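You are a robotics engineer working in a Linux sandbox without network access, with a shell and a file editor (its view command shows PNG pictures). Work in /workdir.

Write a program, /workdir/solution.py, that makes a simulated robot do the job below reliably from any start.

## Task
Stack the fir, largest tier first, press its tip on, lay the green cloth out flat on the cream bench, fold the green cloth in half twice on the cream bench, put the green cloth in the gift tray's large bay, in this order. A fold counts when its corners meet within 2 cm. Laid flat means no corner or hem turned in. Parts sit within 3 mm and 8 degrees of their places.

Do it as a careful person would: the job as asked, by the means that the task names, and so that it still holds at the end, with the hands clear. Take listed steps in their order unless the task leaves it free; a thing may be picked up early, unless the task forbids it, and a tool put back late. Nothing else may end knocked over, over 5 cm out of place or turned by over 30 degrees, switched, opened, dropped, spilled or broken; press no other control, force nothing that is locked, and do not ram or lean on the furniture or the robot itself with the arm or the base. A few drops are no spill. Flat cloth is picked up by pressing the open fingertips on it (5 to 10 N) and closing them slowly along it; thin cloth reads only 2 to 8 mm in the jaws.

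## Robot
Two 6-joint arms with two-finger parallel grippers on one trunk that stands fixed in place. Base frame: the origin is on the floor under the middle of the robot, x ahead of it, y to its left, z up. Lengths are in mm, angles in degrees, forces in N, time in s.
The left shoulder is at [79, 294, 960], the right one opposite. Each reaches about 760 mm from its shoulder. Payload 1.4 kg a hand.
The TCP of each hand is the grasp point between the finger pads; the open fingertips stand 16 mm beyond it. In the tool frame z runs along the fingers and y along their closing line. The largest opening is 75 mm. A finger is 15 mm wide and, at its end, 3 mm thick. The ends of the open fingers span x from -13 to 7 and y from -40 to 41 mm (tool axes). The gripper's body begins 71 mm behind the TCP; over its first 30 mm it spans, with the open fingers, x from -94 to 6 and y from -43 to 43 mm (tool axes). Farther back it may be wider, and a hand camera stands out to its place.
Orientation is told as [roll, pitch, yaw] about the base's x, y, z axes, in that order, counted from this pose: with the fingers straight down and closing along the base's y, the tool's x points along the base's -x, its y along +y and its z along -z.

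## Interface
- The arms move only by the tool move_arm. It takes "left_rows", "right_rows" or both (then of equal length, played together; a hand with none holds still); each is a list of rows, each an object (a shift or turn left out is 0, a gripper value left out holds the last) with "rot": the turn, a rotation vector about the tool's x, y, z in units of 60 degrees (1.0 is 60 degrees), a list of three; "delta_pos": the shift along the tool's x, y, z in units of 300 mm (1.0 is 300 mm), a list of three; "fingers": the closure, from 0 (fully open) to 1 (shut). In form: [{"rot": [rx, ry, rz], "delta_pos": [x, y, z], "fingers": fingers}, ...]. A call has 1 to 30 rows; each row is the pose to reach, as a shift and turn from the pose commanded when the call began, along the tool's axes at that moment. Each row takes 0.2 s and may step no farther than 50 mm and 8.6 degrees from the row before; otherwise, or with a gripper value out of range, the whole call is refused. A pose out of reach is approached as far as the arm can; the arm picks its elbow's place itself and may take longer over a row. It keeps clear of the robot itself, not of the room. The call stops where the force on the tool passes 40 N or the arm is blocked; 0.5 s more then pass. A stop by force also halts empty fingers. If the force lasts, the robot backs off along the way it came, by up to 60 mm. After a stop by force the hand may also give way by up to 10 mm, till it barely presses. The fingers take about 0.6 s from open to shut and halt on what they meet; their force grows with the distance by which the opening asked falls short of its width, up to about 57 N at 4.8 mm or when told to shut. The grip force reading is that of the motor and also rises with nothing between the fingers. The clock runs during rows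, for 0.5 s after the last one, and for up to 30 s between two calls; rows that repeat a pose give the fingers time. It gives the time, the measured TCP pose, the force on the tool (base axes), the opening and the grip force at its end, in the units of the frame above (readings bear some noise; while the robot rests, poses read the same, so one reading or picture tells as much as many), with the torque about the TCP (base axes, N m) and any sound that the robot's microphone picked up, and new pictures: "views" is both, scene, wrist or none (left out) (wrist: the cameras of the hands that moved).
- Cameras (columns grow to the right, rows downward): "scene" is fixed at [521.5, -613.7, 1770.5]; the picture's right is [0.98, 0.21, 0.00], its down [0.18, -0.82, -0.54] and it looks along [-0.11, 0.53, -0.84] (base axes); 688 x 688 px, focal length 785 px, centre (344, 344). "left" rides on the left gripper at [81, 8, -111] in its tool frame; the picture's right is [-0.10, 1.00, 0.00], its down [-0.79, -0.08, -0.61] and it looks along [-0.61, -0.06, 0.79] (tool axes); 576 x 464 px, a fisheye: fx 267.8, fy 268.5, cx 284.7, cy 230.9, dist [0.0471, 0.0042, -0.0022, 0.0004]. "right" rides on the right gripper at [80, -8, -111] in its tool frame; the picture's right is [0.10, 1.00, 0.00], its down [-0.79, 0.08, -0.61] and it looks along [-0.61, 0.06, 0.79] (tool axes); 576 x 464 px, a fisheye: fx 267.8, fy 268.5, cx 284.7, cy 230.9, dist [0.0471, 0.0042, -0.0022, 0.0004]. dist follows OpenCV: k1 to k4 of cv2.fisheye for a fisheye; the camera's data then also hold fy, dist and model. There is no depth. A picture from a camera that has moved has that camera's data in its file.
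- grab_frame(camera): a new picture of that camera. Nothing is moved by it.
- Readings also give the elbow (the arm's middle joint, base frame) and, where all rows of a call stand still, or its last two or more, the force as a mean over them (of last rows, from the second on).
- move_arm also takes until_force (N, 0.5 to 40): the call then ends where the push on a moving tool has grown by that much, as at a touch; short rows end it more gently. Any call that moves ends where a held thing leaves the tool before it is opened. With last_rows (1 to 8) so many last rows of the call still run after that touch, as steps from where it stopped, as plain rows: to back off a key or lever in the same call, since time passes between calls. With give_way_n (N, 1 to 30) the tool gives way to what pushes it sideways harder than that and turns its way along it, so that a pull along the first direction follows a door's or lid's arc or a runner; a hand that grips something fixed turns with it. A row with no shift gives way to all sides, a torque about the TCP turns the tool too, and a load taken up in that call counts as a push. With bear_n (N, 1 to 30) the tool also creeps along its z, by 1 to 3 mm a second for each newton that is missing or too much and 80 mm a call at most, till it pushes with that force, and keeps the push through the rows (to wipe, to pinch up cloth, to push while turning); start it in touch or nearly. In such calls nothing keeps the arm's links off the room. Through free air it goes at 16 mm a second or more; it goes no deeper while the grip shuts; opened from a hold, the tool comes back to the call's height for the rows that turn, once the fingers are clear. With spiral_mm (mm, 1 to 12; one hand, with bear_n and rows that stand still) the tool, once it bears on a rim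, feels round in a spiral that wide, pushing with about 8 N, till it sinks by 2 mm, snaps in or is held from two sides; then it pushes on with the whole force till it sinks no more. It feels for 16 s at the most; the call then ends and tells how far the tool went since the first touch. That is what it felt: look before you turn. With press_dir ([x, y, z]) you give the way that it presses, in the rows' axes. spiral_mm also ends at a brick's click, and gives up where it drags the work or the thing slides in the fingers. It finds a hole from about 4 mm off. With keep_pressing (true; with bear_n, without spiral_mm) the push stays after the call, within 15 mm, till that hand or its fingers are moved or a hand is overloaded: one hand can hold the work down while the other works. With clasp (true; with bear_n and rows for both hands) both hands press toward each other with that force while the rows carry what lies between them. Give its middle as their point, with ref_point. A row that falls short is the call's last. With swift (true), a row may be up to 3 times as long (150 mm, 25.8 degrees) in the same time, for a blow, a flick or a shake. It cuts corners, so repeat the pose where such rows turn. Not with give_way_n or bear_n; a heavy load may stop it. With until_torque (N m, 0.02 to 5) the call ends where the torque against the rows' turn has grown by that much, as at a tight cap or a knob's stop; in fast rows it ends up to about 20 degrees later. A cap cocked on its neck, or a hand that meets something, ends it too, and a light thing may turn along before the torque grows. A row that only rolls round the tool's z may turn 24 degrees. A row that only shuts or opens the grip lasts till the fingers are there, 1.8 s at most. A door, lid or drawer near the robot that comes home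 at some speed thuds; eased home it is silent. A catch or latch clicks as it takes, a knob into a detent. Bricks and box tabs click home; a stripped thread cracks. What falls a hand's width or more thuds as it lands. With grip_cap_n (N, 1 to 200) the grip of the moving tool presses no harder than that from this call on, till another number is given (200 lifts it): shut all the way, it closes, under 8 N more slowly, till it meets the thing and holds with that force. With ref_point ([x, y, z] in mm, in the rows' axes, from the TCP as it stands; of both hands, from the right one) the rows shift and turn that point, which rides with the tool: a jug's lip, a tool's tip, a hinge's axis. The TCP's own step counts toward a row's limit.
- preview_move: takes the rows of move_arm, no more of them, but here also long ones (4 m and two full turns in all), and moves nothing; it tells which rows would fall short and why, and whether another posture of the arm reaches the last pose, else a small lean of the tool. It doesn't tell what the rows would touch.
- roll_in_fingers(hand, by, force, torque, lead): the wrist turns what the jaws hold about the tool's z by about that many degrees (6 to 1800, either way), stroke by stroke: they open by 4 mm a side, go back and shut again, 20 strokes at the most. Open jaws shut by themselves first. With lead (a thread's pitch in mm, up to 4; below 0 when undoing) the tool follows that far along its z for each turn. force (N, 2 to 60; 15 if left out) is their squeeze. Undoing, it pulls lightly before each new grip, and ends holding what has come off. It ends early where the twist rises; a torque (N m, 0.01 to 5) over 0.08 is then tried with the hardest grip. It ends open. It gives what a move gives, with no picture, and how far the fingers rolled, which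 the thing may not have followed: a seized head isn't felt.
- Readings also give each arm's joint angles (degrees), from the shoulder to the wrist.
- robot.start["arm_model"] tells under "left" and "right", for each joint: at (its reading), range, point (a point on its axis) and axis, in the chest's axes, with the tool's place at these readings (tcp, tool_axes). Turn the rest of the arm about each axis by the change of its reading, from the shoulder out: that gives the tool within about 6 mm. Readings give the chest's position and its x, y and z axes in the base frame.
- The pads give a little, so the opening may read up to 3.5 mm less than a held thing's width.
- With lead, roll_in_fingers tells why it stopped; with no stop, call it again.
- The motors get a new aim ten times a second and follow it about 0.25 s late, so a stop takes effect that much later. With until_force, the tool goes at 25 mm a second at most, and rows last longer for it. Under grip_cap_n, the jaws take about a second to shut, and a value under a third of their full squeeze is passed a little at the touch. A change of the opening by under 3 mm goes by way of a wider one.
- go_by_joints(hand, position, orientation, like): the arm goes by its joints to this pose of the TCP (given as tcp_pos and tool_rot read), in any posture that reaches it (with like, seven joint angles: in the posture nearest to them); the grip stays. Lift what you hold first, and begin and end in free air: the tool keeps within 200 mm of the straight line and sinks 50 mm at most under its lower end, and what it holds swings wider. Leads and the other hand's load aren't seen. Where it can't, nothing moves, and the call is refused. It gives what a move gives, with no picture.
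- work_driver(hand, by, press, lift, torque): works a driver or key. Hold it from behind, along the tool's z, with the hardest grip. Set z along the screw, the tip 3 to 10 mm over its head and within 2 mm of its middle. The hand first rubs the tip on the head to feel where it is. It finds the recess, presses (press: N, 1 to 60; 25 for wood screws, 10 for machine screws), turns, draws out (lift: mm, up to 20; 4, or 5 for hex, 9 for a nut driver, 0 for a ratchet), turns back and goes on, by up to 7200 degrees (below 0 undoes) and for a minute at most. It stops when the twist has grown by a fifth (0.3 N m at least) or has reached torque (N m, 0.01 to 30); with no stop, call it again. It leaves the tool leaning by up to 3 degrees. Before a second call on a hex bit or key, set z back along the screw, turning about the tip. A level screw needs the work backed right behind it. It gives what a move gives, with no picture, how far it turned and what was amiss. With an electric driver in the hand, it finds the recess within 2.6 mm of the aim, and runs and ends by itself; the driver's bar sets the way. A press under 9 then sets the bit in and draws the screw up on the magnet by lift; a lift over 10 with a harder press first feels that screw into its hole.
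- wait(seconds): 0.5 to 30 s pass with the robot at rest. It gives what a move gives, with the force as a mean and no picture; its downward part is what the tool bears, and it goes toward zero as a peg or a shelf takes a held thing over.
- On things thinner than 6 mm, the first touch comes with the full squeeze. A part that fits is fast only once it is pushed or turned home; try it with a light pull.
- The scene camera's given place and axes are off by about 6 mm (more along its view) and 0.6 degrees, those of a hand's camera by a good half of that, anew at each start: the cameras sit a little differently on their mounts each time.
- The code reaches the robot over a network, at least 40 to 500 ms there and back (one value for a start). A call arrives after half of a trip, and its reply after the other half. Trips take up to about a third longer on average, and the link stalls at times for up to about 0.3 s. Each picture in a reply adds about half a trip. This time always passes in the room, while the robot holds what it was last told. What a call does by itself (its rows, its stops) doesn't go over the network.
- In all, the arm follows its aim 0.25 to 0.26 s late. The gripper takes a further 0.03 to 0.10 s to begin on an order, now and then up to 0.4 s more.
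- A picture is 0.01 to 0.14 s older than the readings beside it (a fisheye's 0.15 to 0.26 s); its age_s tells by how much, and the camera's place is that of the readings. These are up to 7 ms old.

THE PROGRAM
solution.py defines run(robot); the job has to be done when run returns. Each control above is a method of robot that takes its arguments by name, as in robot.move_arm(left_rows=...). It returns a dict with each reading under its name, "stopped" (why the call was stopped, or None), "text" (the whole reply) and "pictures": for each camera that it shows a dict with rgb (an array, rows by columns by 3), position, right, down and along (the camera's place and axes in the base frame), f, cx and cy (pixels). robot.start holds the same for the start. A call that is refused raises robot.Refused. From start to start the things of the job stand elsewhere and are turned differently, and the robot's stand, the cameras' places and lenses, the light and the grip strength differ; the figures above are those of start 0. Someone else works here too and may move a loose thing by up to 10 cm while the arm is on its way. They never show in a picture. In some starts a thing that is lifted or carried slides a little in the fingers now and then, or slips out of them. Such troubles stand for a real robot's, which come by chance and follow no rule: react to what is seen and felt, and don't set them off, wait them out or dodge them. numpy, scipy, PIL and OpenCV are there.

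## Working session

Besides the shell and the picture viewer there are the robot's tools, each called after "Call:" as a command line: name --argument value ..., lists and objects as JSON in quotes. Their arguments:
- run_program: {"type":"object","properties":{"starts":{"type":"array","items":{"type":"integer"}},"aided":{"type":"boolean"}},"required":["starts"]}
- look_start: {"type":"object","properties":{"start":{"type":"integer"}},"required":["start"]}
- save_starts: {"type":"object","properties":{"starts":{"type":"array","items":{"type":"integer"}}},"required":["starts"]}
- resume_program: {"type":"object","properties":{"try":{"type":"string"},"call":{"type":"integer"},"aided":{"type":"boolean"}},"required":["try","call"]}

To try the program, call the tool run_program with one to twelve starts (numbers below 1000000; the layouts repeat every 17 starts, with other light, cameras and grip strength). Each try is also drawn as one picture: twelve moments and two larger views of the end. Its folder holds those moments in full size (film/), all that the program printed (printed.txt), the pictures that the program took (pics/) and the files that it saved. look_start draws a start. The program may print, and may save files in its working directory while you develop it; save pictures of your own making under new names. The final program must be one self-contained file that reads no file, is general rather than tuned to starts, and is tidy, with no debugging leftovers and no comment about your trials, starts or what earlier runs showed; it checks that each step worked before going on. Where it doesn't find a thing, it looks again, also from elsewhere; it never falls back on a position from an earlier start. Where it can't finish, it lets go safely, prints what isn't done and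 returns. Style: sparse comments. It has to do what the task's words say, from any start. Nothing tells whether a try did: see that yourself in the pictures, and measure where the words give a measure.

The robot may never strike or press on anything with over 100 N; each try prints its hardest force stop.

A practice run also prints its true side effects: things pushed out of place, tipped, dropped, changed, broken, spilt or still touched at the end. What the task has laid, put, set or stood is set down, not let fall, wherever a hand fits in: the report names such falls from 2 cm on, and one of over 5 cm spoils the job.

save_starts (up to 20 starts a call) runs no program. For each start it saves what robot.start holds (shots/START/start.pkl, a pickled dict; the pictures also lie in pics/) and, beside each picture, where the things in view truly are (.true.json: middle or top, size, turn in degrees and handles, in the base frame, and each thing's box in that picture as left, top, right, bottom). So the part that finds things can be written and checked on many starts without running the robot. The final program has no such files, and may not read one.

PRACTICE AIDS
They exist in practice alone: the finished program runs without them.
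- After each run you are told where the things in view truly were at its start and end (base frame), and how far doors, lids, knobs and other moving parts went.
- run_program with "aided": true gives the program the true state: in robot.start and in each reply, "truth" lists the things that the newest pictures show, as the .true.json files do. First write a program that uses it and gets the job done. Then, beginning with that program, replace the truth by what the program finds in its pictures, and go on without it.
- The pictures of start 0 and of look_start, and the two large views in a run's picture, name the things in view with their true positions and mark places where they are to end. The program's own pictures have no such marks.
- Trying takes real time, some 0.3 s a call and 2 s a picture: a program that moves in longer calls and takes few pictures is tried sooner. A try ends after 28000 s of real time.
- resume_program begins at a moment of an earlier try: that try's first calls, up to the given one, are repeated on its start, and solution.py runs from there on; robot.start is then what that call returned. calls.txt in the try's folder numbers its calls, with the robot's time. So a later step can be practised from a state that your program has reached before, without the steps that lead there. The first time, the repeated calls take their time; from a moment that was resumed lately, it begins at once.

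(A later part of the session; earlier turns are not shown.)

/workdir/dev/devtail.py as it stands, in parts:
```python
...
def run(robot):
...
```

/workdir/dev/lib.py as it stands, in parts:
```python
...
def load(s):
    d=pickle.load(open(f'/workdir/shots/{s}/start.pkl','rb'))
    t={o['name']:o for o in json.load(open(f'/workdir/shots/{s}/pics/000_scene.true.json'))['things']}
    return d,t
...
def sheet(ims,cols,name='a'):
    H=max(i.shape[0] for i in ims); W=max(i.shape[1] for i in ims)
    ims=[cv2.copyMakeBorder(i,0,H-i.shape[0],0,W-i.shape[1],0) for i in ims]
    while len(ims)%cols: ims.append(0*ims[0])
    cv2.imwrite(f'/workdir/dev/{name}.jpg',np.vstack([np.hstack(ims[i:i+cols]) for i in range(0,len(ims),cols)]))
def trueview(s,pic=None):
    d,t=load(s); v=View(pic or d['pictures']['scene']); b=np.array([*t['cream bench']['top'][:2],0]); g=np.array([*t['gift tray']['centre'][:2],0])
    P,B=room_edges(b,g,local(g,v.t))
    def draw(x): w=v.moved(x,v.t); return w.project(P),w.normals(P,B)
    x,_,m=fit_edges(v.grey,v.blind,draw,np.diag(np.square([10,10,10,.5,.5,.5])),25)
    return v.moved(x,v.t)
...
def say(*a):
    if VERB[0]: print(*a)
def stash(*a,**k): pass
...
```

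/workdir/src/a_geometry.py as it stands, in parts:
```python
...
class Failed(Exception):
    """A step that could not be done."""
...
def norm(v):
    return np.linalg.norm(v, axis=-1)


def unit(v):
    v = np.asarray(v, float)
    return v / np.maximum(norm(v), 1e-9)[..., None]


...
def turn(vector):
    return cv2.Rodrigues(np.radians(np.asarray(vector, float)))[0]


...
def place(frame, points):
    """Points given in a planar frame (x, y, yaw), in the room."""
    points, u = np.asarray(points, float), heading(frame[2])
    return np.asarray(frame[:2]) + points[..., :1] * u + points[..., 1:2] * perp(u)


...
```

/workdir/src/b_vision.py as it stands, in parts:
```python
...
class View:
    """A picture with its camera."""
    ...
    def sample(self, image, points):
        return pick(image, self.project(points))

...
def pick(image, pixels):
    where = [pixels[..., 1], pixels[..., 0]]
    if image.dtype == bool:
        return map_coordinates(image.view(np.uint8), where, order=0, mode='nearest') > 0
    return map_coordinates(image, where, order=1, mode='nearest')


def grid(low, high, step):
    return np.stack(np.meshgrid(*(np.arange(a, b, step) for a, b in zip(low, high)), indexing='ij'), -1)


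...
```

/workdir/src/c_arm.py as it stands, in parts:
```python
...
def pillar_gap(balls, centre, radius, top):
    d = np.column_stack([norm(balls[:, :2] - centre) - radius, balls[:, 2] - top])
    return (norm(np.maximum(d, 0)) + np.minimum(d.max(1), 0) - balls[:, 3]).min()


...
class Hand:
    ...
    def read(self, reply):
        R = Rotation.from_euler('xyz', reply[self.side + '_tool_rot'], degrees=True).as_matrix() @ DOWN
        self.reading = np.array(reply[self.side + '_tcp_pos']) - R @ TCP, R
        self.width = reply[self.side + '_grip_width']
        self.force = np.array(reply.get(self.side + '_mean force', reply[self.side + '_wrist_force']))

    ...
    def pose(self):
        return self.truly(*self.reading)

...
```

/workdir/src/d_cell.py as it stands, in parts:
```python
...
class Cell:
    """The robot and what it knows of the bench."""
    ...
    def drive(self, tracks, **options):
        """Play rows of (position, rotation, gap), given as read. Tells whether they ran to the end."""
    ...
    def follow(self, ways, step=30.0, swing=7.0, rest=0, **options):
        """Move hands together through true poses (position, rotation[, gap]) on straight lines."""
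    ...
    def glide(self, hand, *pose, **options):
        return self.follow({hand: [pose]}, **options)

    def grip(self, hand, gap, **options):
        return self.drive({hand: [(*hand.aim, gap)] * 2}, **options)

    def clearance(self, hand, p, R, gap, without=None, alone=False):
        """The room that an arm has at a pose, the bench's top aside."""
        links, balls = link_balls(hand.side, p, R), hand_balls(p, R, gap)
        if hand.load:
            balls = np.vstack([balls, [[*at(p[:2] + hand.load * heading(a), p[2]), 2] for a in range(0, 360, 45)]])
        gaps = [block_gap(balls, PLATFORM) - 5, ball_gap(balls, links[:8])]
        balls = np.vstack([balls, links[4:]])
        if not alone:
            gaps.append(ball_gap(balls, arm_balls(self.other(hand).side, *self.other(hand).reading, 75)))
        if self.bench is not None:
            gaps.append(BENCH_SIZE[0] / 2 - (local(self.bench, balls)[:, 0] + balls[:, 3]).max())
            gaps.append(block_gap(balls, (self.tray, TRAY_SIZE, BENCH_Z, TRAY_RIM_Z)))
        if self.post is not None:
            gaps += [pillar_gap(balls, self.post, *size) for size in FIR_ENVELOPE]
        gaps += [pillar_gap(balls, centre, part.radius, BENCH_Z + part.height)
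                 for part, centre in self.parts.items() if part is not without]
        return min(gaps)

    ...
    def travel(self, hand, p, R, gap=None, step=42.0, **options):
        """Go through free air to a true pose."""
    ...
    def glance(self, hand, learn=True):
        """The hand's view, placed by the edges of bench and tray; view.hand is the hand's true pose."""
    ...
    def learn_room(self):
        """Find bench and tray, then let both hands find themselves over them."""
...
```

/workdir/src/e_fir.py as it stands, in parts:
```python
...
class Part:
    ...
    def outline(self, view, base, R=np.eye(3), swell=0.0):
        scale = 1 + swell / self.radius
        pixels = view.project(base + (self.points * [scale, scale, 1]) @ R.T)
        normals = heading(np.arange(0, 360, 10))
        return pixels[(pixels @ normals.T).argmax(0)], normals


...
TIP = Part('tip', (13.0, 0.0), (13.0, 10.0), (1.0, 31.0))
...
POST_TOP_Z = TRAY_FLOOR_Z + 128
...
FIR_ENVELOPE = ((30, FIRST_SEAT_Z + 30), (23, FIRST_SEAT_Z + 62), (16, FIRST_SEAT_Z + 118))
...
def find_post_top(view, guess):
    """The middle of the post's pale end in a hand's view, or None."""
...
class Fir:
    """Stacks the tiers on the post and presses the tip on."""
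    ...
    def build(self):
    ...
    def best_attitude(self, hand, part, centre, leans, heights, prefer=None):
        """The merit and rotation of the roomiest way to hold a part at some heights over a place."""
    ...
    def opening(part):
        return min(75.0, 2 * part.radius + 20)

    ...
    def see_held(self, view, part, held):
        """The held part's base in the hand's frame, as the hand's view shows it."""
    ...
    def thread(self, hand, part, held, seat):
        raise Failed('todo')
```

```bash
cd /workdir; cat src/e_fir.py; cat dev/build.sh dev/devtail.py dev/lib.py dev/t.py dev/sheet.py
```

```text
# ----------------------------------------------------------------- the fir

class Part:
    """A turned piece, as rings of (radius, height)."""

    def __init__(self, name, *rings):
        self.name, self.radius, self.height = name, rings[0][0], rings[-1][1]
        circle = heading(np.arange(0, 360, 5))
        self.points = np.vstack([at(radius * circle, z) for radius, z in rings])

    def outline(self, view, base, R=np.eye(3), swell=0.0):
        scale = 1 + swell / self.radius
        pixels = view.project(base + (self.points * [scale, scale, 1]) @ R.T)
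        normals = heading(np.arange(0, 360, 10))
        return pixels[(pixels @ normals.T).argmax(0)], normals


TIERS = [Part(name + ' tier', (radius, 0.0), (radius, 6.7), (radius - 9, 17.0)) for name, radius in
         (('largest', 29.0), ('large', 25.7), ('middle', 22.5), ('small', 19.2), ('smallest', 16.0))]
TIP = Part('tip', (13.0, 0.0), (13.0, 10.0), (1.0, 31.0))
FOOT = Part('foot', (42.0, 0.0), (42.0, 14.0))
POST_RADIUS = 4.0
POST_TOP_Z = TRAY_FLOOR_Z + 128
FIRST_SEAT_Z = TRAY_FLOOR_Z + 30
FIR_ENVELOPE = ((30, FIRST_SEAT_Z + 30), (23, FIRST_SEAT_Z + 62), (16, FIRST_SEAT_Z + 118))


def fit_part(view, part, centre, spread=3.0):
    """Where a part stands on the bench, how much wider it looks than it is, and how well it fits."""
    def draw(x):
        return part.outline(view, at(centre + x[:2], BENCH_Z), swell=x[2])

    x, _, matched = fit_edges(view.red, view.blind, draw, np.diag([spread ** 2, spread ** 2, 4.0]), 12, noise=0.5)
    return centre + x[:2], x[2], matched.mean()


def green_spots(view):
    """Middle and radius of each small green thing, taken to stand on the bench."""
    solid = cv2.morphologyEx(np.uint8(view.green > 0.17), cv2.MORPH_CLOSE, np.ones((3, 3)))
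    spots = []
    for contour in cv2.findContours(solid, cv2.RETR_EXTERNAL, cv2.CHAIN_APPROX_NONE)[0]:
        points = view.cast(contour[:, 0], BENCH_Z + 4)
        if len(points) < 16 or not 18 < norm(np.ptp(points, axis=0)) < 130:
            continue
        away = unit(points.mean(0) - view.t[:2])
        depth, across = points @ away, points @ perp(away)
        radius = np.ptp(across) / 2
        centre = (depth.min() + radius) * away + (across.min() + radius) * perp(away)
        if not 9 < radius < 36:
            continue
        fits = [(part, *fit_part(view, part, centre)) for part in TIERS + [TIP] if abs(part.radius - radius) < 5]
        if fits:
            part, centre, swell, quality = max(fits, key=lambda fit: fit[3] - 0.1 * abs(fit[2]))
            if quality > 0.6:
                spots.append((centre, part.radius + swell))
    return spots


def find_foot(view, tray):
    """The middle of the dark red disc in the tray, or None."""
    cells = place(tray, grid(-TRAY_SIZE / 2, TRAY_SIZE / 2, 2.0))
    redness = np.float32(view.sample(view.green, at(cells, TRAY_FLOOR_Z + FOOT.height)))
    redness = np.float32(redness < np.median(redness) - 0.07)
    disc = np.float32(cv2.getStructuringElement(cv2.MORPH_ELLIPSE, (41, 41)))
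    cover = cv2.filter2D(redness, -1, disc / disc.sum(), borderType=cv2.BORDER_CONSTANT)
    if cover.max() < 0.3:
        return None
    centre = cells[np.unravel_index(cover.argmax(), cover.shape)]
    x = fit_edges(view.grey, view.blind, lambda x: FOOT.outline(view, at(centre + x, TRAY_FLOOR_Z)), 9 * np.eye(2), 20)[0]
    return centre + x


def find_post_top(view, guess):
    """The middle of the post's pale end in a hand's view, or None."""
    cells = guess + grid([-16, -16], [16, 16], 0.5)
    plan = np.log(view.sample(view.red, at(cells, POST_TOP_Z)) + 10)
    circle = heading(np.arange(0, 360, 15))
    index = grid([0, 0], plan.shape, 1)[..., None, ::-1]
    drop = pick(plan, index + circle * 2 * (POST_RADIUS - 1.2)) - pick(plan, index + circle * 2 * (POST_RADIUS + 1.2))
    score = np.clip(drop, -0.3, 0.3).mean(-1)
    centre = cells[np.unravel_index(score.argmax(), score.shape)]

    def draw(x):
        rim = at(centre + x[:2] + (POST_RADIUS + x[2]) * circle, POST_TOP_Z)
        return view.project(rim), view.normals(rim, -circle)

    x, _, matched = fit_edges(view.red, view.blind, draw, np.diag([0.5, 0.5, 0.04]), 15, noise=0.5)
    say('   post top', centre + x[:2], 'from', guess, round(score.max(), 2), matched.mean(), round(x[2], 2))  #dev
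    return centre + x[:2] if score.max() > 0.15 and matched.mean() > 0.7 else None


class Fir:
    """Stacks the tiers on the post and presses the tip on."""

    # Leaning back, the gripper's body passes beside the post and the camera looks down it.
    THREADING_LEANS = (-21, -17, -25)
    FETCHING_LEANS = (0, 15, 28, 36, 42, 46, 49)

    def __init__(self, cell):
        self.cell = cell
        self.loose = TIERS + [TIP]

    def build(self):
        cell = self.cell
        self.survey(cell.camera)
        cell.warm_up(cell.right)
        seat = FIRST_SEAT_Z
        for part in TIERS + [TIP]:
            for _ in range(8):
                if self.mount(part, seat):
                    break
                self.survey()
            else:
                raise Failed(f'the {part.name} is not on the fir')
            self.loose.remove(part)
            seat += part.height

    def survey(self, view=None):
        cell = self.cell
        view = view or cell.overlook(cell.bench_points())
        foot = find_foot(view, cell.tray)
        if foot is not None and (cell.post is None or norm(foot - cell.post) > 8):
            cell.post = foot
        cell.parts = {}
        self.note_parts(view)
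        say('survey', cell.post, {p.name: c for p, c in cell.parts.items()})  #dev

    def note_parts(self, view, near=None):
        """Tell the loose parts in a view by their size. Returns those seen."""
        cell = self.cell
        spots = [(centre, radius) for centre, radius in green_spots(view)
                 if cell.on_bench(centre, -10) and (near is None or norm(centre - near) < 140)
                 and (cell.post is None or norm(centre - cell.post) > 60)]
        if not spots:
            return []
        misfit = np.array([[abs(part.radius - radius) for _, radius in spots] for part in self.loose])
        seen = {self.loose[i]: spots[j][0] for i, j in zip(*linear_sum_assignment(np.minimum(misfit, 4) ** 2))
                if misfit[i, j] < (3.0 if near is None else 1.6)}
        say('   spots', [(np.round(c, 1).tolist(), round(float(r), 1)) for c, r in spots])  #dev
        cell.parts = {part: centre for part, centre in cell.parts.items()
                      if all(norm(centre - other) > 15 for other in seen.values())} | seen
        return list(seen)

    @staticmethod
    def hold_pose(centre, z, R):
        """The pose at which the fingertips' lowest corner is level with a part's base, on its diameter."""
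        corner = R[:, 0] * -5 * np.sign(R[2, 0])
        return at(centre, z) - corner * [0.5, 0.5, 1], R

    def best_attitude(self, hand, part, centre, leans, heights, prefer=None):
        """The merit and rotation of the roomiest way to hold a part at some heights over a place."""
        cell, best = self.cell, (-np.inf, None)
        radial = bearing(centre - SHOULDER[hand.side][:2])
        for rank, lean in enumerate(leans):
            for twist in range(-110, 111, 10):
                R = attitude(radial + twist, lean)
                poses = [self.hold_pose(centre, z, R) for z in heights]
                spare = min(slack(hand.side, *pose) for pose in poses)
                if spare < -8:
                    continue
                room = min(cell.clearance(hand, *pose, self.opening(part), part, alone=True) for pose in poses)
                merit = min(room, 16) + 0.4 * min(spare, 12) - 1.5 * rank - 0.03 * abs(twist - (prefer or 0))
                if room > 3 and merit > best[0] and all(hand.reaches(*pose) for pose in poses):
                    best = merit, R
        return best

    @staticmethod
    def opening(part):
        return min(75.0, 2 * part.radius + 20)

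    def mount(self, part, seat):
        cell, hand = self.cell, self.cell.right
        if part not in cell.parts or cell.post is None:
            return False
        heights = (BENCH_Z, BENCH_Z + 50)
        R = self.best_attitude(hand, part, cell.parts[part], self.THREADING_LEANS, heights, 50)[1]
        if R is None:
            if not self.fetch(part):
                return False
            R = self.best_attitude(hand, part, cell.parts[part], self.THREADING_LEANS, heights, 50)[1]
        held = R is not None and self.pick_up(hand, part, R)
        return held and self.thread(hand, part, held, seat)

    def fetch(self, part):
        """Bring a part that lies awkwardly to a free place where the right hand can take it."""
        cell = self.cell
        heights = (BENCH_Z, BENCH_Z + 45)
        ways = [(*self.best_attitude(hand, part, cell.parts[part], self.FETCHING_LEANS + self.THREADING_LEANS, heights), hand)
                for hand in cell.hands]
        _, R, hand = max(ways, key=lambda way: way[0] + 3 * (way[2] is cell.right))
        if R is None:
            raise Failed(f'the {part.name} is out of reach')
        cell.warm_up(hand)
        lean = np.degrees(np.arcsin(-R[2, 0]))
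        others = [centre for other, centre in cell.parts.items() if other is not part]
        places = []
        for spot in place(cell.tray, grid([-100, TRAY_SIZE[1] / 2 + 45], [260, TRAY_SIZE[1] / 2 + 200], 20).reshape(-1, 2)):
            room = min([norm(spot - centre) for centre in others] + [110])
            if room > 66 and norm(spot - SHOULDER['right'][:2]) < 545:
                places.append((room - 0.1 * norm(spot - cell.parts[part]), spot))
        for _, spot in sorted(places, key=lambda entry: -entry[0]):
            there = self.best_attitude(hand, part, spot, [lean], heights)[1]
            if there is not None and self.best_attitude(cell.right, part, spot, self.THREADING_LEANS[:1], heights, 50)[0] > 16:
                break
        else:
            raise Failed(f'there is no free place for the {part.name}')
        say('fetch', part.name, hand.side, round(lean), spot)  #dev
        if not self.pick_up(hand, part, R):
            return False
        return self.put_down(hand, part, spot, there)

    def holds(self, hand, part):
        return -5 < hand.width - 2 * part.radius < 2

    def put_down(self, hand, part, spot, R):
        cell = self.cell
        cell.travel(hand, *self.hold_pose(spot, BENCH_Z + 42, R), step=30)
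        kept = self.holds(hand, part)
        if kept:
            cell.touch({hand: self.hold_pose(spot, BENCH_Z, R)}, 2.0)
            cell.grip(hand, self.opening(part))
            cell.glide(hand, *self.hold_pose(spot, BENCH_Z + 45, R), step=20)
            cell.parts[part] = spot
        hand.load = 0.0
        return kept

    def pick_up(self, hand, part, R):
        """Take a part by its rim. Returns its base and axes in the hand's frame, or None."""
        cell = self.cell
        cell.make_way(cell.other(hand))
        planned = cell.parts[part]
        say('pick', part.name, hand.side, planned, Rotation.from_matrix(R @ DOWN).as_euler('xyz', degrees=True))  #dev
        cell.travel(hand, *self.hold_pose(planned, BENCH_Z + 45, R), 75, views='wrist')
        if part not in self.note_parts(cell.glance(hand), planned) or norm(cell.parts[part] - planned) > 12:
            return None
        centre = cell.parts.pop(part)
        cell.glide(hand, *self.hold_pose(centre, BENCH_Z + 36, R), self.opening(part))
        cell.touch({hand: self.hold_pose(centre, BENCH_Z, R)}, 2.0)
        cell.grip(hand, 2 * part.radius + 3)
        cell.grip(hand, 0)
        p, grasp = hand.pose
        if self.holds(hand, part):
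            cell.glide(hand, *self.hold_pose(centre, BENCH_Z + 45, R), step=15)
        if not self.holds(hand, part):
            cell.grip(hand, self.opening(part))
            cell.glide(hand, *self.hold_pose(centre, BENCH_Z + 45, R), step=20)
            return None
        hand.load = part.radius
        return (at(centre, BENCH_Z) - at(p, self.hold_pose(centre, BENCH_Z, R)[0][2])) @ grasp * [1, 0, 1], grasp.T

    def see_held(self, view, part, held):
        """The held part's base in the hand's frame, as the hand's view shows it."""
        (p, R), (base, axes) = view.hand, held

        def draw(x):
            return part.outline(view, p + R @ base + x, R @ axes)

        x, _, matched = fit_edges(-view.green, view.blind, draw, np.diag([4.0, 4.0, 2.0]), 0.1, noise=0.5)
        say('   held', base, x, matched.mean())  #dev
        return base + x @ R, axes

    def thread(self, hand, part, held, seat):
        raise Failed('todo')


#!/bin/bash
cd /workdir
if [ "$1" = final ]; then cat src/[a-z]_*.py | grep -v '#dev$' > solution.py
else cat src/[a-z]_*.py "$@" dev/devtail.py > solution.py; fi
python3 -m py_compile solution.py && wc -l solution.py; date

import pickle, time, traceback
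np.set_printoptions(precision=1, suppress=True, linewidth=250, legacy='1.25')
def say(*a):
    import re
    print(re.sub(r'\[ ', '[', re.sub(r'(?<=\S) +', ' ', ' '.join(map(str, a)))), file=open('say.txt', 'a'))
KNOWN = ('stopped', 'text', 'time_s', 'chest', 'truth', 'pictures', 'left_', 'right_', 'left joints', 'right joints')
def trace(cell, hand, n, options):
    r = cell.reply
    extra = {k: v for k, v in r.items() if not k.startswith(KNOWN)}
    say('  .', len(cell.robot.log) - 1, hand.side[0], 't', r['time_s'], 'n', n, hand.pose[0], 'e', hand.reading[0] - hand.aim[0], 'F', hand.force, 'w', hand.width, r['stopped'] or '', extra or '')
class Spy:
    def __init__(self, robot):
        self.robot, self.start, self.Refused = robot, robot.start, robot.Refused
        self.log = [('start', {}, robot.start)]; self.truth = {}; self.keep(robot.start); self.stash = []
    def keep(self, r):
        for o in r.get('truth') or []: self.truth[o['name']] = o
    def __getattr__(self, name):
        def call(**kw):
            r = getattr(self.robot, name)(**kw)
            self.log.append((name, kw, {**r, 'pictures': dict(r['pictures'])}))
            if r['pictures']: self.keep(r)
            return r
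        return call
def stash(cell, tag, view=None, **kw):
    cell.robot.stash.append(dict(tag=tag, call=len(cell.robot.log) - 1, bench=cell.bench, tray=cell.tray, **({} if view is None else dict(t=view.t, R=view.R, blind=np.packbits(view.blind), hand=getattr(view, 'hand', None))), **kw))
def state(cell):
    return dict(t=cell.camera.t, R=cell.camera.R, bench=cell.bench, tray=cell.tray, post=cell.post, hands={h.side: dict(fixes=list(h.fixes), mount_errors=list(h.mount_errors), aim=h.aim, gap=h.gap) for h in cell.hands})
_run = globals().get('experiment') or run
def run(robot):
    spy = Spy(robot); t0 = time.process_time()
    try:
        _run(spy)
    except Exception:
        say(traceback.format_exc()); print(traceback.format_exc()[-300:])
    finally:
        say('cpu', time.process_time() - t0)
        pickle.dump(spy.log, open('log.pkl', 'wb')); pickle.dump(spy.stash, open('stash.pkl', 'wb'))
import glob,pickle,json,sys,time
for _f in sorted(glob.glob('/workdir/src/[a-y]_*.py')): exec(compile(open(_f).read(),_f,'exec'))
np.set_printoptions(precision=1, suppress=True, linewidth=200)
def load(s):
    d=pickle.load(open(f'/workdir/shots/{s}/start.pkl','rb'))
    t={o['name']:o for o in json.load(open(f'/workdir/shots/{s}/pics/000_scene.true.json'))['things']}
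    return d,t
def rundir(n): return glob.glob(f'/workdir/runs/{int(n):03d}_*')[0]
def loadlog(n): return pickle.load(open(rundir(n)+'/log.pkl','rb'))
def show(view,pts=(),scale=2,crop=None,gamma=1):
    im=cv2.resize((255*(view.rgb[...,::-1]/255)**gamma).astype(np.uint8),None,fx=scale,fy=scale,interpolation=cv2.INTER_CUBIC)
    for k,P in enumerate(pts):
        P=np.atleast_2d(P)
        for q in (view.project(P) if P.shape[-1]==3 else P): cv2.circle(im,tuple(np.int32((q+0.5)*scale)),1,[(0,0,255),(255,0,255),(0,255,255),(255,255,0)][k%4],-1)
    if crop is not None: x0,y0,x1,y1=[int(scale*int(c)) for c in crop]; im=im[y0:y1,x0:x1]
    return im
def sheet(ims,cols,name='a'):
    H=max(i.shape[0] for i in ims); W=max(i.shape[1] for i in ims)
    ims=[cv2.copyMakeBorder(i,0,H-i.shape[0],0,W-i.shape[1],0) for i in ims]
    while len(ims)%cols: ims.append(0*ims[0])
    cv2.imwrite(f'/workdir/dev/{name}.jpg',np.vstack([np.hstack(ims[i:i+cols]) for i in range(0,len(ims),cols)]))
def trueview(s,pic=None):
    d,t=load(s); v=View(pic or d['pictures']['scene']); b=np.array([*t['cream bench']['top'][:2],0]); g=np.array([*t['gift tray']['centre'][:2],0])
    P,B=room_edges(b,g,local(g,v.t))
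    def draw(x): w=v.moved(x,v.t); return w.project(P),w.normals(P,B)
    x,_,m=fit_edges(v.grey,v.blind,draw,np.diag(np.square([10,10,10,.5,.5,.5])),25)
    return v.moved(x,v.t)
VERB=[0]
def say(*a):
    if VERB[0]: print(*a)
def stash(*a,**k): pass
def trace(*a): pass
from lib import *
class Rb: pass
for s in range(17):
    d,t=load(s); rb=Rb(); rb.start=d; cell=Cell(rb); t0=time.time()
    cell.camera,cell.bench,cell.tray=find_room(cell.hide_robot(cell.camera,cell.hands))
    tg=np.array([*t['gift tray']['centre'][:2],0]); W=lambda p: place(cell.tray,local(tg,p))
    fir=Fir(cell); fir.survey(cell.camera)
    tr={p:W(t[p.name.replace(' tier',' fir tier').replace('tip','fir tip')]['centre']) for p in TIERS+[TIP]}
    print(s,'rel',local(cell.bench,cell.tray)-[-75,-295],'post',None if cell.post is None else cell.post-W(t['fir tree foot']['centre']),[round(float(norm(cell.parts[p]-tr[p])),1) if p in cell.parts else None for p in tr],end=' ')
    cell.parts=tr; cell.post=W(t['fir tree foot']['centre']); out=[]
    for p in list(tr):
        m,R=fir.best_attitude(cell.right,p,tr[p],fir.THREADING_LEANS,(740,790),50)
        if R is None:
            ws=[(*fir.best_attitude(h,p,tr[p],fir.FETCHING_LEANS+fir.THREADING_LEANS,(740,785)),h) for h in cell.hands]; m,R,h=max(ws,key=lambda w:w[0])
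            out.append('NONE' if R is None else f'F{h.side[0]}{np.degrees(np.arcsin(-R[2,0])):.0f}')
        else: out.append(f'{m:.0f}')
        cell.parts.pop(p)
    print(*out,round(time.time()-t0))
import sys,glob,cv2,numpy as np,os
# sheet.py run cols size name1 name2 ...  (names like 005_scene[:x0,y0,x1,y1]; 'scene' = all of that camera)
run=glob.glob(f'/workdir/runs/{sys.argv[1]}*')[0]; cols=int(sys.argv[2]); W=int(sys.argv[3]); ims=[]
for a in sys.argv[4:]:
    n,_,crop=a.partition(':')
    for f in sorted(glob.glob(f'{run}/pics/*{n}*.png')):
        im=cv2.imread(f)
        if crop: x0,y0,x1,y1=map(int,crop.split(',')); im=im[y0:y1,x0:x1]
        H=int(W*0.8); k=min(W/im.shape[1],H/im.shape[0]); im=cv2.resize(im,None,fx=k,fy=k,interpolation=cv2.INTER_AREA if k<1 else cv2.INTER_CUBIC)
        o=np.zeros((H,W,3),np.uint8); im=im[:H,:W]; o[:im.shape[0],:im.shape[1]]=im
        cv2.putText(o,os.path.basename(f)[:-4],(4,14),0,0.5,(0,255,255),1); ims.append(o)
while len(ims)%cols: ims.append(0*ims[0])
cv2.imwrite('/workdir/dev/a.jpg',np.vstack([np.hstack(ims[i:i+cols]) for i in range(0,len(ims),cols)]))
```

View /workdir/start0/pics/000_scene.png

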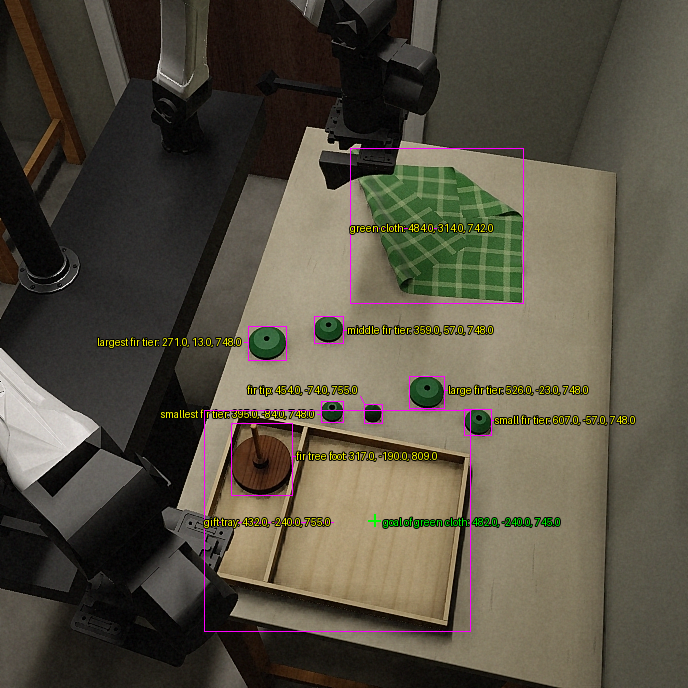

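```bash
cd /workdir/dev; cat > t2.py <<'E'
from lib import *
ims=[]
for s in (0,3,5,9,12,15):
    d,t=load(s); v=View(d['pictures']['scene'])
    b=np.array(t['cream bench']['box']).astype(int) if 'box' in t['cream bench'] else None
    if b is None: print(t['cream bench']); break
    x0,y0,x1,y1=np.clip(b,0,688)
    g=np.uint8(np.clip((v.green+0.1)*400,0,255))
    im=np.hstack([v.rgb[y0:y1,x0:x1,::-1].astype(np.uint8),cv2.applyColorMap(g[y0:y1,x0:x1],cv2.COLORMAP_JET)])
    ims.append(cv2.resize(im,None,fx=900/im.shape[1],fy=900/im.shape[1]))
if ims: sheet(ims,2)
E
python3 t2.py
```

```text
{'name': 'cream bench', 'top': [507.0, 55.0, 740.0], 'size': [890.0, 570.0], 'yaw': -90.0}
```

```bash
cd /workdir/dev; cat > t2.py <<'E'
from lib import *
ims=[]
for s in range(17):
    d,t=load(s); v=trueview(s)
    c=np.array(t['green cloth']['centre'][:2])
    P=at(grid(c-[230,330],c+[230,230],2.5),740.)
    rgb=np.stack([v.sample(v.rgb[...,k],P) for k in (2,1,0)],-1)
    g=v.sample(v.green,P)
    b=np.array([*t['cream bench']['top'][:2],0])
    B=at(place(b,grid(-BENCH_SIZE/2+20,BENCH_SIZE/2,20).reshape(-1,2)),740.)
    gb=v.sample(v.green,B); m=np.median(gb)
    print(s,'bench green %.3f'%m, 'mad %.3f'%np.median(abs(gb-m)), 'rgb',[int(np.median(v.sample(v.rgb[...,k],B))) for k in range(3)], 'cloth', np.round(100*np.percentile(g[72:112,112:152],[2,20,50,80,98])), 'cam',v.t)
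    ims.append(np.hstack([np.uint8(rgb),cv2.applyColorMap(np.uint8(np.clip((g-m+0.1)*600,0,255)),cv2.COLORMAP_JET)]))
sheet(ims,3)
E
python3 t2.py
```

```text
0 bench green -0.031 mad 0.005 rgb [144, 134, 108] cloth [ 8. 12. 20. 23. 25.] cam [ 517.  -611.6 1772.3]
1 bench green -0.017 mad 0.005 rgb [169, 167, 131] cloth [-0.  8. 12. 16. 17.] cam [  372.1 -1198.   1663.7]
2 bench green 0.010 mad 0.002 rgb [165, 172, 151] cloth [10. 13. 16. 19. 19.] cam [  621.7 -1593.1  1829. ]
3 bench green 0.000 mad 0.002 rgb [197, 198, 173] cloth [ 9. 12. 19. 23. 24.] cam [  462.5 -1014.4  1949.1]
4 bench green -0.037 mad 0.003 rgb [196, 184, 157] cloth [ 6. 10. 20. 25. 25.] cam [ 541.2  656.2 1676.6]
5 bench green -0.015 mad 0.004 rgb [199, 193, 165] cloth [ 7. 10. 21. 23. 24.] cam [ 499.2  750.8 1533.8]
6 bench green -0.039 mad 0.005 rgb [132, 120, 99] cloth [-5. -3.  6. 20. 23.] cam [ 212.6 -777.  1676.3]
7 bench green 0.002 mad 0.004 rgb [159, 164, 133] cloth [ 9. 14. 25. 27. 29.] cam [ 550.4  869.5 1545.5]
8 bench green -0.005 mad 0.004 rgb [154, 153, 131] cloth [ 9. 14. 20. 24. 25.] cam [  56.9  836.  1491.7]
9 bench green -0.031 mad 0.003 rgb [170, 161, 133] cloth [ 5.  7. 11. 14. 15.] cam [ 288.  -892.1 1476.2]
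10 bench green -0.015 mad 0.005 rgb [163, 159, 139] cloth [ 8. 14. 23. 28. 30.] cam [ 571.5  676.9 1725.2]
11 bench green -0.042 mad 0.007 rgb [138, 128, 95] cloth [ 6. 10. 16. 20. 21.] cam [ 453.6 -754.9 1654.5]
12 bench green -0.028 mad 0.004 rgb [148, 139, 111] cloth [ 8. 13. 24. 28. 29.] cam [ 671.6  657.8 1695.6]
13 bench green -0.017 mad 0.003 rgb [149, 143, 113] cloth [ 9. 14. 24. 29. 30.] cam [ 505.1  692.9 1688. ]
14 bench green -0.018 mad 0.004 rgb [156, 153, 122] cloth [ 7.  9. 13. 15. 16.] cam [ 337.9 -888.5 1415.6]
15 bench green -0.030 mad 0.008 rgb [170, 161, 126] cloth [ 5.  8. 11. 14. 15.] cam [ 659.7 -832.9 1435.1]
16 bench green -0.015 mad 0.003 rgb [165, 160, 127] cloth [ 9. 14. 25. 28. 29.] cam [ 616.6  671.  1638.5]
```

View /workdir/dev/a.jpg

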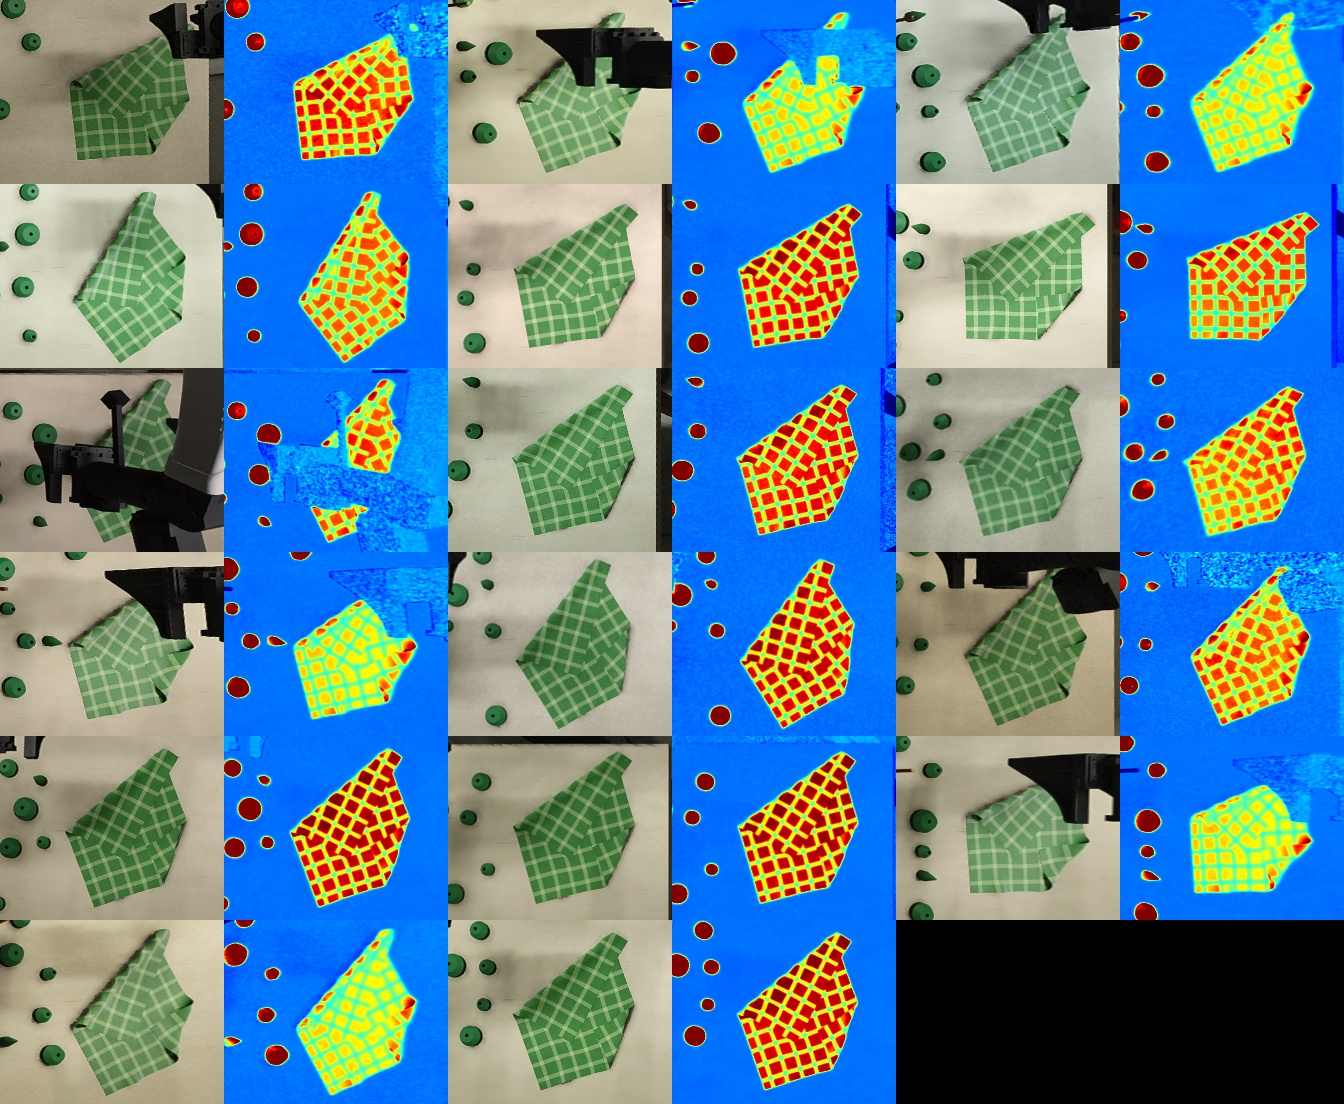

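```bash
cd /workdir; python3 - <<'E'
import re
p='src/e_fir.py'; s=open(p).read()
s=s.replace("""            if quality > 0.6:
                spots""","""            pixels, normals = part.outline(view, at(centre, BENCH_Z), swell=swell + 2)
            if quality > 0.6 and (pick(view.green, pixels + 2.5 * normals) < 0.05).mean() > 0.65:
                spots""")
s=s.replace("""cell.clearance(hand, *pose, self.opening(part), part, alone=True)""","""cell.clearance(hand, *pose, self.opening(part), centre, alone=True)""")
i=s.index("    def thread(")
s=s[:i]+'''    def thread(self, hand, part, held, seat):
        cell = self.cell
        lean = np.degrees(np.arcsin(-held[1][0, 2]))
        R = self.best_attitude(hand, part, cell.post, [lean], (seat, POST_TOP_Z + 15), 50)[1]
        if R is None:
            raise Failed('the post is out of reach')
        R = turn(np.degrees(np.cross(R @ held[1][:, 2], UP))) @ R
        aside = -unit(R[:2, 0]) * (part.radius + 7)

        def over(xy, z):
            return at(xy, z) - R @ held[0], R

        cell.travel(hand, *over(cell.post + aside, POST_TOP_Z + 12), step=30, views='wrist')
        view = cell.glance(hand)
        held = self.see_held(view, part, held)
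        top = find_post_top(view, cell.post)
        stash(cell, 'sight', view, post=cell.post, top=top, held=held)  #dev
        if top is not None:
            cell.post = top
        cell.glide(hand, *over(cell.post, POST_TOP_Z + 6), step=12, rest=2, views='wrist')
        for _ in range(3):
            view = cell.glance(hand)
            off = cell.post - (view.hand[0] + view.hand[1] @ held[0])[:2]
            say('   off', off, 'by model', cell.post - (hand.pose[0] + hand.pose[1] @ held[0])[:2])  #dev
            stash(cell, 'over', view, post=cell.post, held=held)  #dev
            if norm(off) < 0.7:
                break
            cell.drive({hand: [(hand.aim[0] + at(off, 0.0), hand.aim[1], 0)] * 2}, views='wrist')
        start = hand.reading
        cell.drive({hand: [(hand.aim[0] - k * 3 * UP, hand.aim[1], 0) for k in (1, 2, 3, 4, 4, 4)]}, views='both')
        if hand.pose[0][2] > over(cell.post, POST_TOP_Z - 3)[0][2]:
            cell.drive({hand: [(*hand.aim, 0)] * 3}, bear_n=8, spiral_mm=4, press_dir=(-UP @ hand.aim[1]).tolist(), views='both')
            say(cell.reply['text'][:400])  #dev
        cell.follow({hand: [over(cell.post, z) for z in np.linspace(min(POST_TOP_Z - 8, hand.pose[0][2] - 3), seat - 3, 5)]}, step=10, rest=2, views='both')
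        if part is TIP:
            cell.drive({hand: [(*hand.aim, 0)] * 10}, bear_n=25, press_dir=(-UP @ hand.aim[1]).tolist(), views='both')
            say(cell.reply['text'][:400])  #dev
        cell.grip(hand, self.opening(part))
        hand.load = 0.0
        cell.follow({hand: [over(cell.post, z) for z in np.linspace(seat + 10, POST_TOP_Z + 35, 4)]}, step=25, rest=1, views='both')
        return True


'''
open(p,'w').write(s)
p='src/d_cell.py'; s=open(p).read()
s=s.replace("""        if self.post is not None:
            gaps += [pillar_gap(balls, self.post, *size) for size in FIR_ENVELOPE]
        gaps += [pillar_gap(balls, centre, part.radius, BENCH_Z + part.height)
                 for part, centre in self.parts.items() if part is not without]
        return min(gaps)""","""        pillars = [(centre, part.radius, BENCH_Z + part.height) for part, centre in self.parts.items()]
        if self.post is not None:
            pillars += [(self.post, *size) for size in FIR_ENVELOPE]
        return min(gaps + [pillar_gap(balls, *pillar) for pillar in pillars if pillar[0] is not without])""")
open(p,'w').write(s)
open('src/z_main.py','w').write('''def run(robot):
    cell = Cell(robot)
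    cell.learn_room()
    Fir(cell).build()
''')
E
cd dev; python3 t.py; cd ..; dev/build.sh
```

```text
0 rel [ 0.3 -0.2] post [-0.2  0.2] [1.0, 1.6, 1.8, 1.6, 1.4, 0.3] 21 19 20 Fr28 20 20 4
1 rel [-0.2  0.1] post [-0.3  0.7] [2.1, 1.9, 1.9, 1.7, 0.9, 0.3] 21 19 20 20 20 21 3
2 rel [0.2 0.3] post [-0.   0.6] [1.3, 2.2, 1.4, 2.5, 1.7, 1.2] 20 Fr46 19 19 18 21 3
3 rel [ 0.5 -0.1] post [-0.2  0.6] [1.8, 1.8, 1.6, 1.2, 1.9, 380.8] 20 19 21 19 Fr36 20 3
4 rel [1.9 0.1] post [18.3  3.1] [1.6, 2.1, None, 2.1, 1.8, 0.6] 20 Fr28 16 17 20 20 4
5 rel [ 1.4 -1.2] post [-1.  -0.5] [3.0, 1.0, 1.8, 1.4, 0.8, 1.5] 21 14 21 21 20 21 7
6 rel [-0.7 -0.3] post [0.2 0. ] [None, None, 1.3, 1.5, 1.8, 0.5] 21 20 21 21 20 19 6
7 rel [ 1.  -0.5] post [-0.3 -1.8] [1.4, 1.3, 2.3, 1.0, 1.3, 0.6] Fr46 Fl28 20 17 19 20 6
8 rel [ 0.7 -0.3] post [-0.1 -3. ] [1.7, 1.6, 1.1, 1.2, 1.6, 0.6] 20 11 17 20 20 20 5
9 rel [-0.4 -0.1] post [0.3 0.4] [0.7, 1.4, 1.4, 1.4, 0.6, 0.9] 21 16 18 15 21 20 3
10 rel [ 2.4 -1.1] post None [2.0, 0.7, 1.9, 0.9, 1.3, 0.9] 19 Fl28 16 20 20 20 6
11 rel [ 0.  -0.2] post [-0.1  0.4] [1.2, 0.9, 1.6, 2.0, 1.4, 0.4] 21 21 Fr36 16 19 20 5
12 rel [ 1.6 -0.2] post [-1.2 -1.4] [2.3, 1.8, 1.9, 1.6, 2.0, 0.8] 19 17 20 Fr36 19 20 5
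13 rel [1.4 0.2] post [0.  0.3] [2.1, 1.5, 2.5, 1.9, 1.9, None] 15 18 21 20 19 21 6
14 rel [-0.3 -0. ] post [0.2 0.6] [1.5, 1.9, 0.9, 1.2, 1.4, 0.4] 20 Fr42 18 21 19 17 3
15 rel [-0.2  0.1] post [-0.4  0.7] [0.9, 2.4, 0.7, 1.5, 1.5, 185.2] 19 Fl42 21 Fl28 19 Fr36 4
16 rel [1.1 0.6] post [-1. -1.] [1.6, 2.4, 2.5, 2.8, 1.6, None] 20 17 20 21 20 20 5
1079 solution.py
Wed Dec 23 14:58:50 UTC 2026
```

Call:
run_program --starts '[0]' --aided true

```text
start 0: the program ran to its end; ended at 203 s after 113 calls; force stops 0; side effects: none; picture: runs/006_start0/film.png
truly, at the start (base frame, mm): largest fir tier middle [271.0, 13.0, 748.0], turned 148.0 degrees; large fir tier middle [526.0, -23.0, 748.0], turned -95.0 degrees; middle fir tier middle [359.0, 57.0, 748.0], turned -61.0 degrees; small fir tier middle [607.0, -57.0, 748.0], turned -74.0 degrees; smallest fir tier middle [395.0, -84.0, 748.0], turned -167.0 degrees; fir tip middle [454.0, -74.0, 755.0], turned 111.0 degrees; green cloth middle [484.0, 314.0, 742.0], its own corners [[339.0, 469.0, 741.0], [555.0, 278.0, 742.0], [652.0, 175.0, 741.0], [537.0, 334.0, 741.0]], 65% lying open; cream bench top [507.0, 55.0, 740.0], turned -90.0 degrees; gift tray's large bay top [482.0, -240.0, 745.0], turned -90.0 degrees; fir tree foot middle [317.0, -190.0, 809.0], turned -90.0 degrees; gift tray middle [432.0, -240.0, 755.0], turned -90.0 degrees
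truly, at the end (base frame, mm): largest fir tier middle [318.0, -197.0, 788.0], turned 106.0 degrees; large fir tier middle [318.0, -197.0, 805.0], turned -153.0 degrees; middle fir tier middle [318.0, -196.0, 822.0], turned -112.0 degrees; small fir tier middle [318.0, -197.0, 839.0], turned -130.0 degrees; smallest fir tier middle [318.0, -197.0, 856.0], turned 150.0 degrees; fir tip middle [318.0, -197.0, 880.0], turned 85.0 degrees; green cloth middle [484.0, 314.0, 742.0], its own corners [[339.0, 469.0, 741.0], [555.0, 278.0, 742.0], [652.0, 175.0, 741.0], [537.0, 334.0, 741.0]], 65% lying open; cream bench top [507.0, 55.0, 740.0], turned -90.0 degrees; gift tray's large bay top [482.0, -241.0, 745.0], turned -90.0 degrees; fir tree foot middle [318.0, -197.0, 809.0], turned -90.0 degrees; gift tray middle [432.0, -241.0, 755.0], turned -90.0 degrees
```

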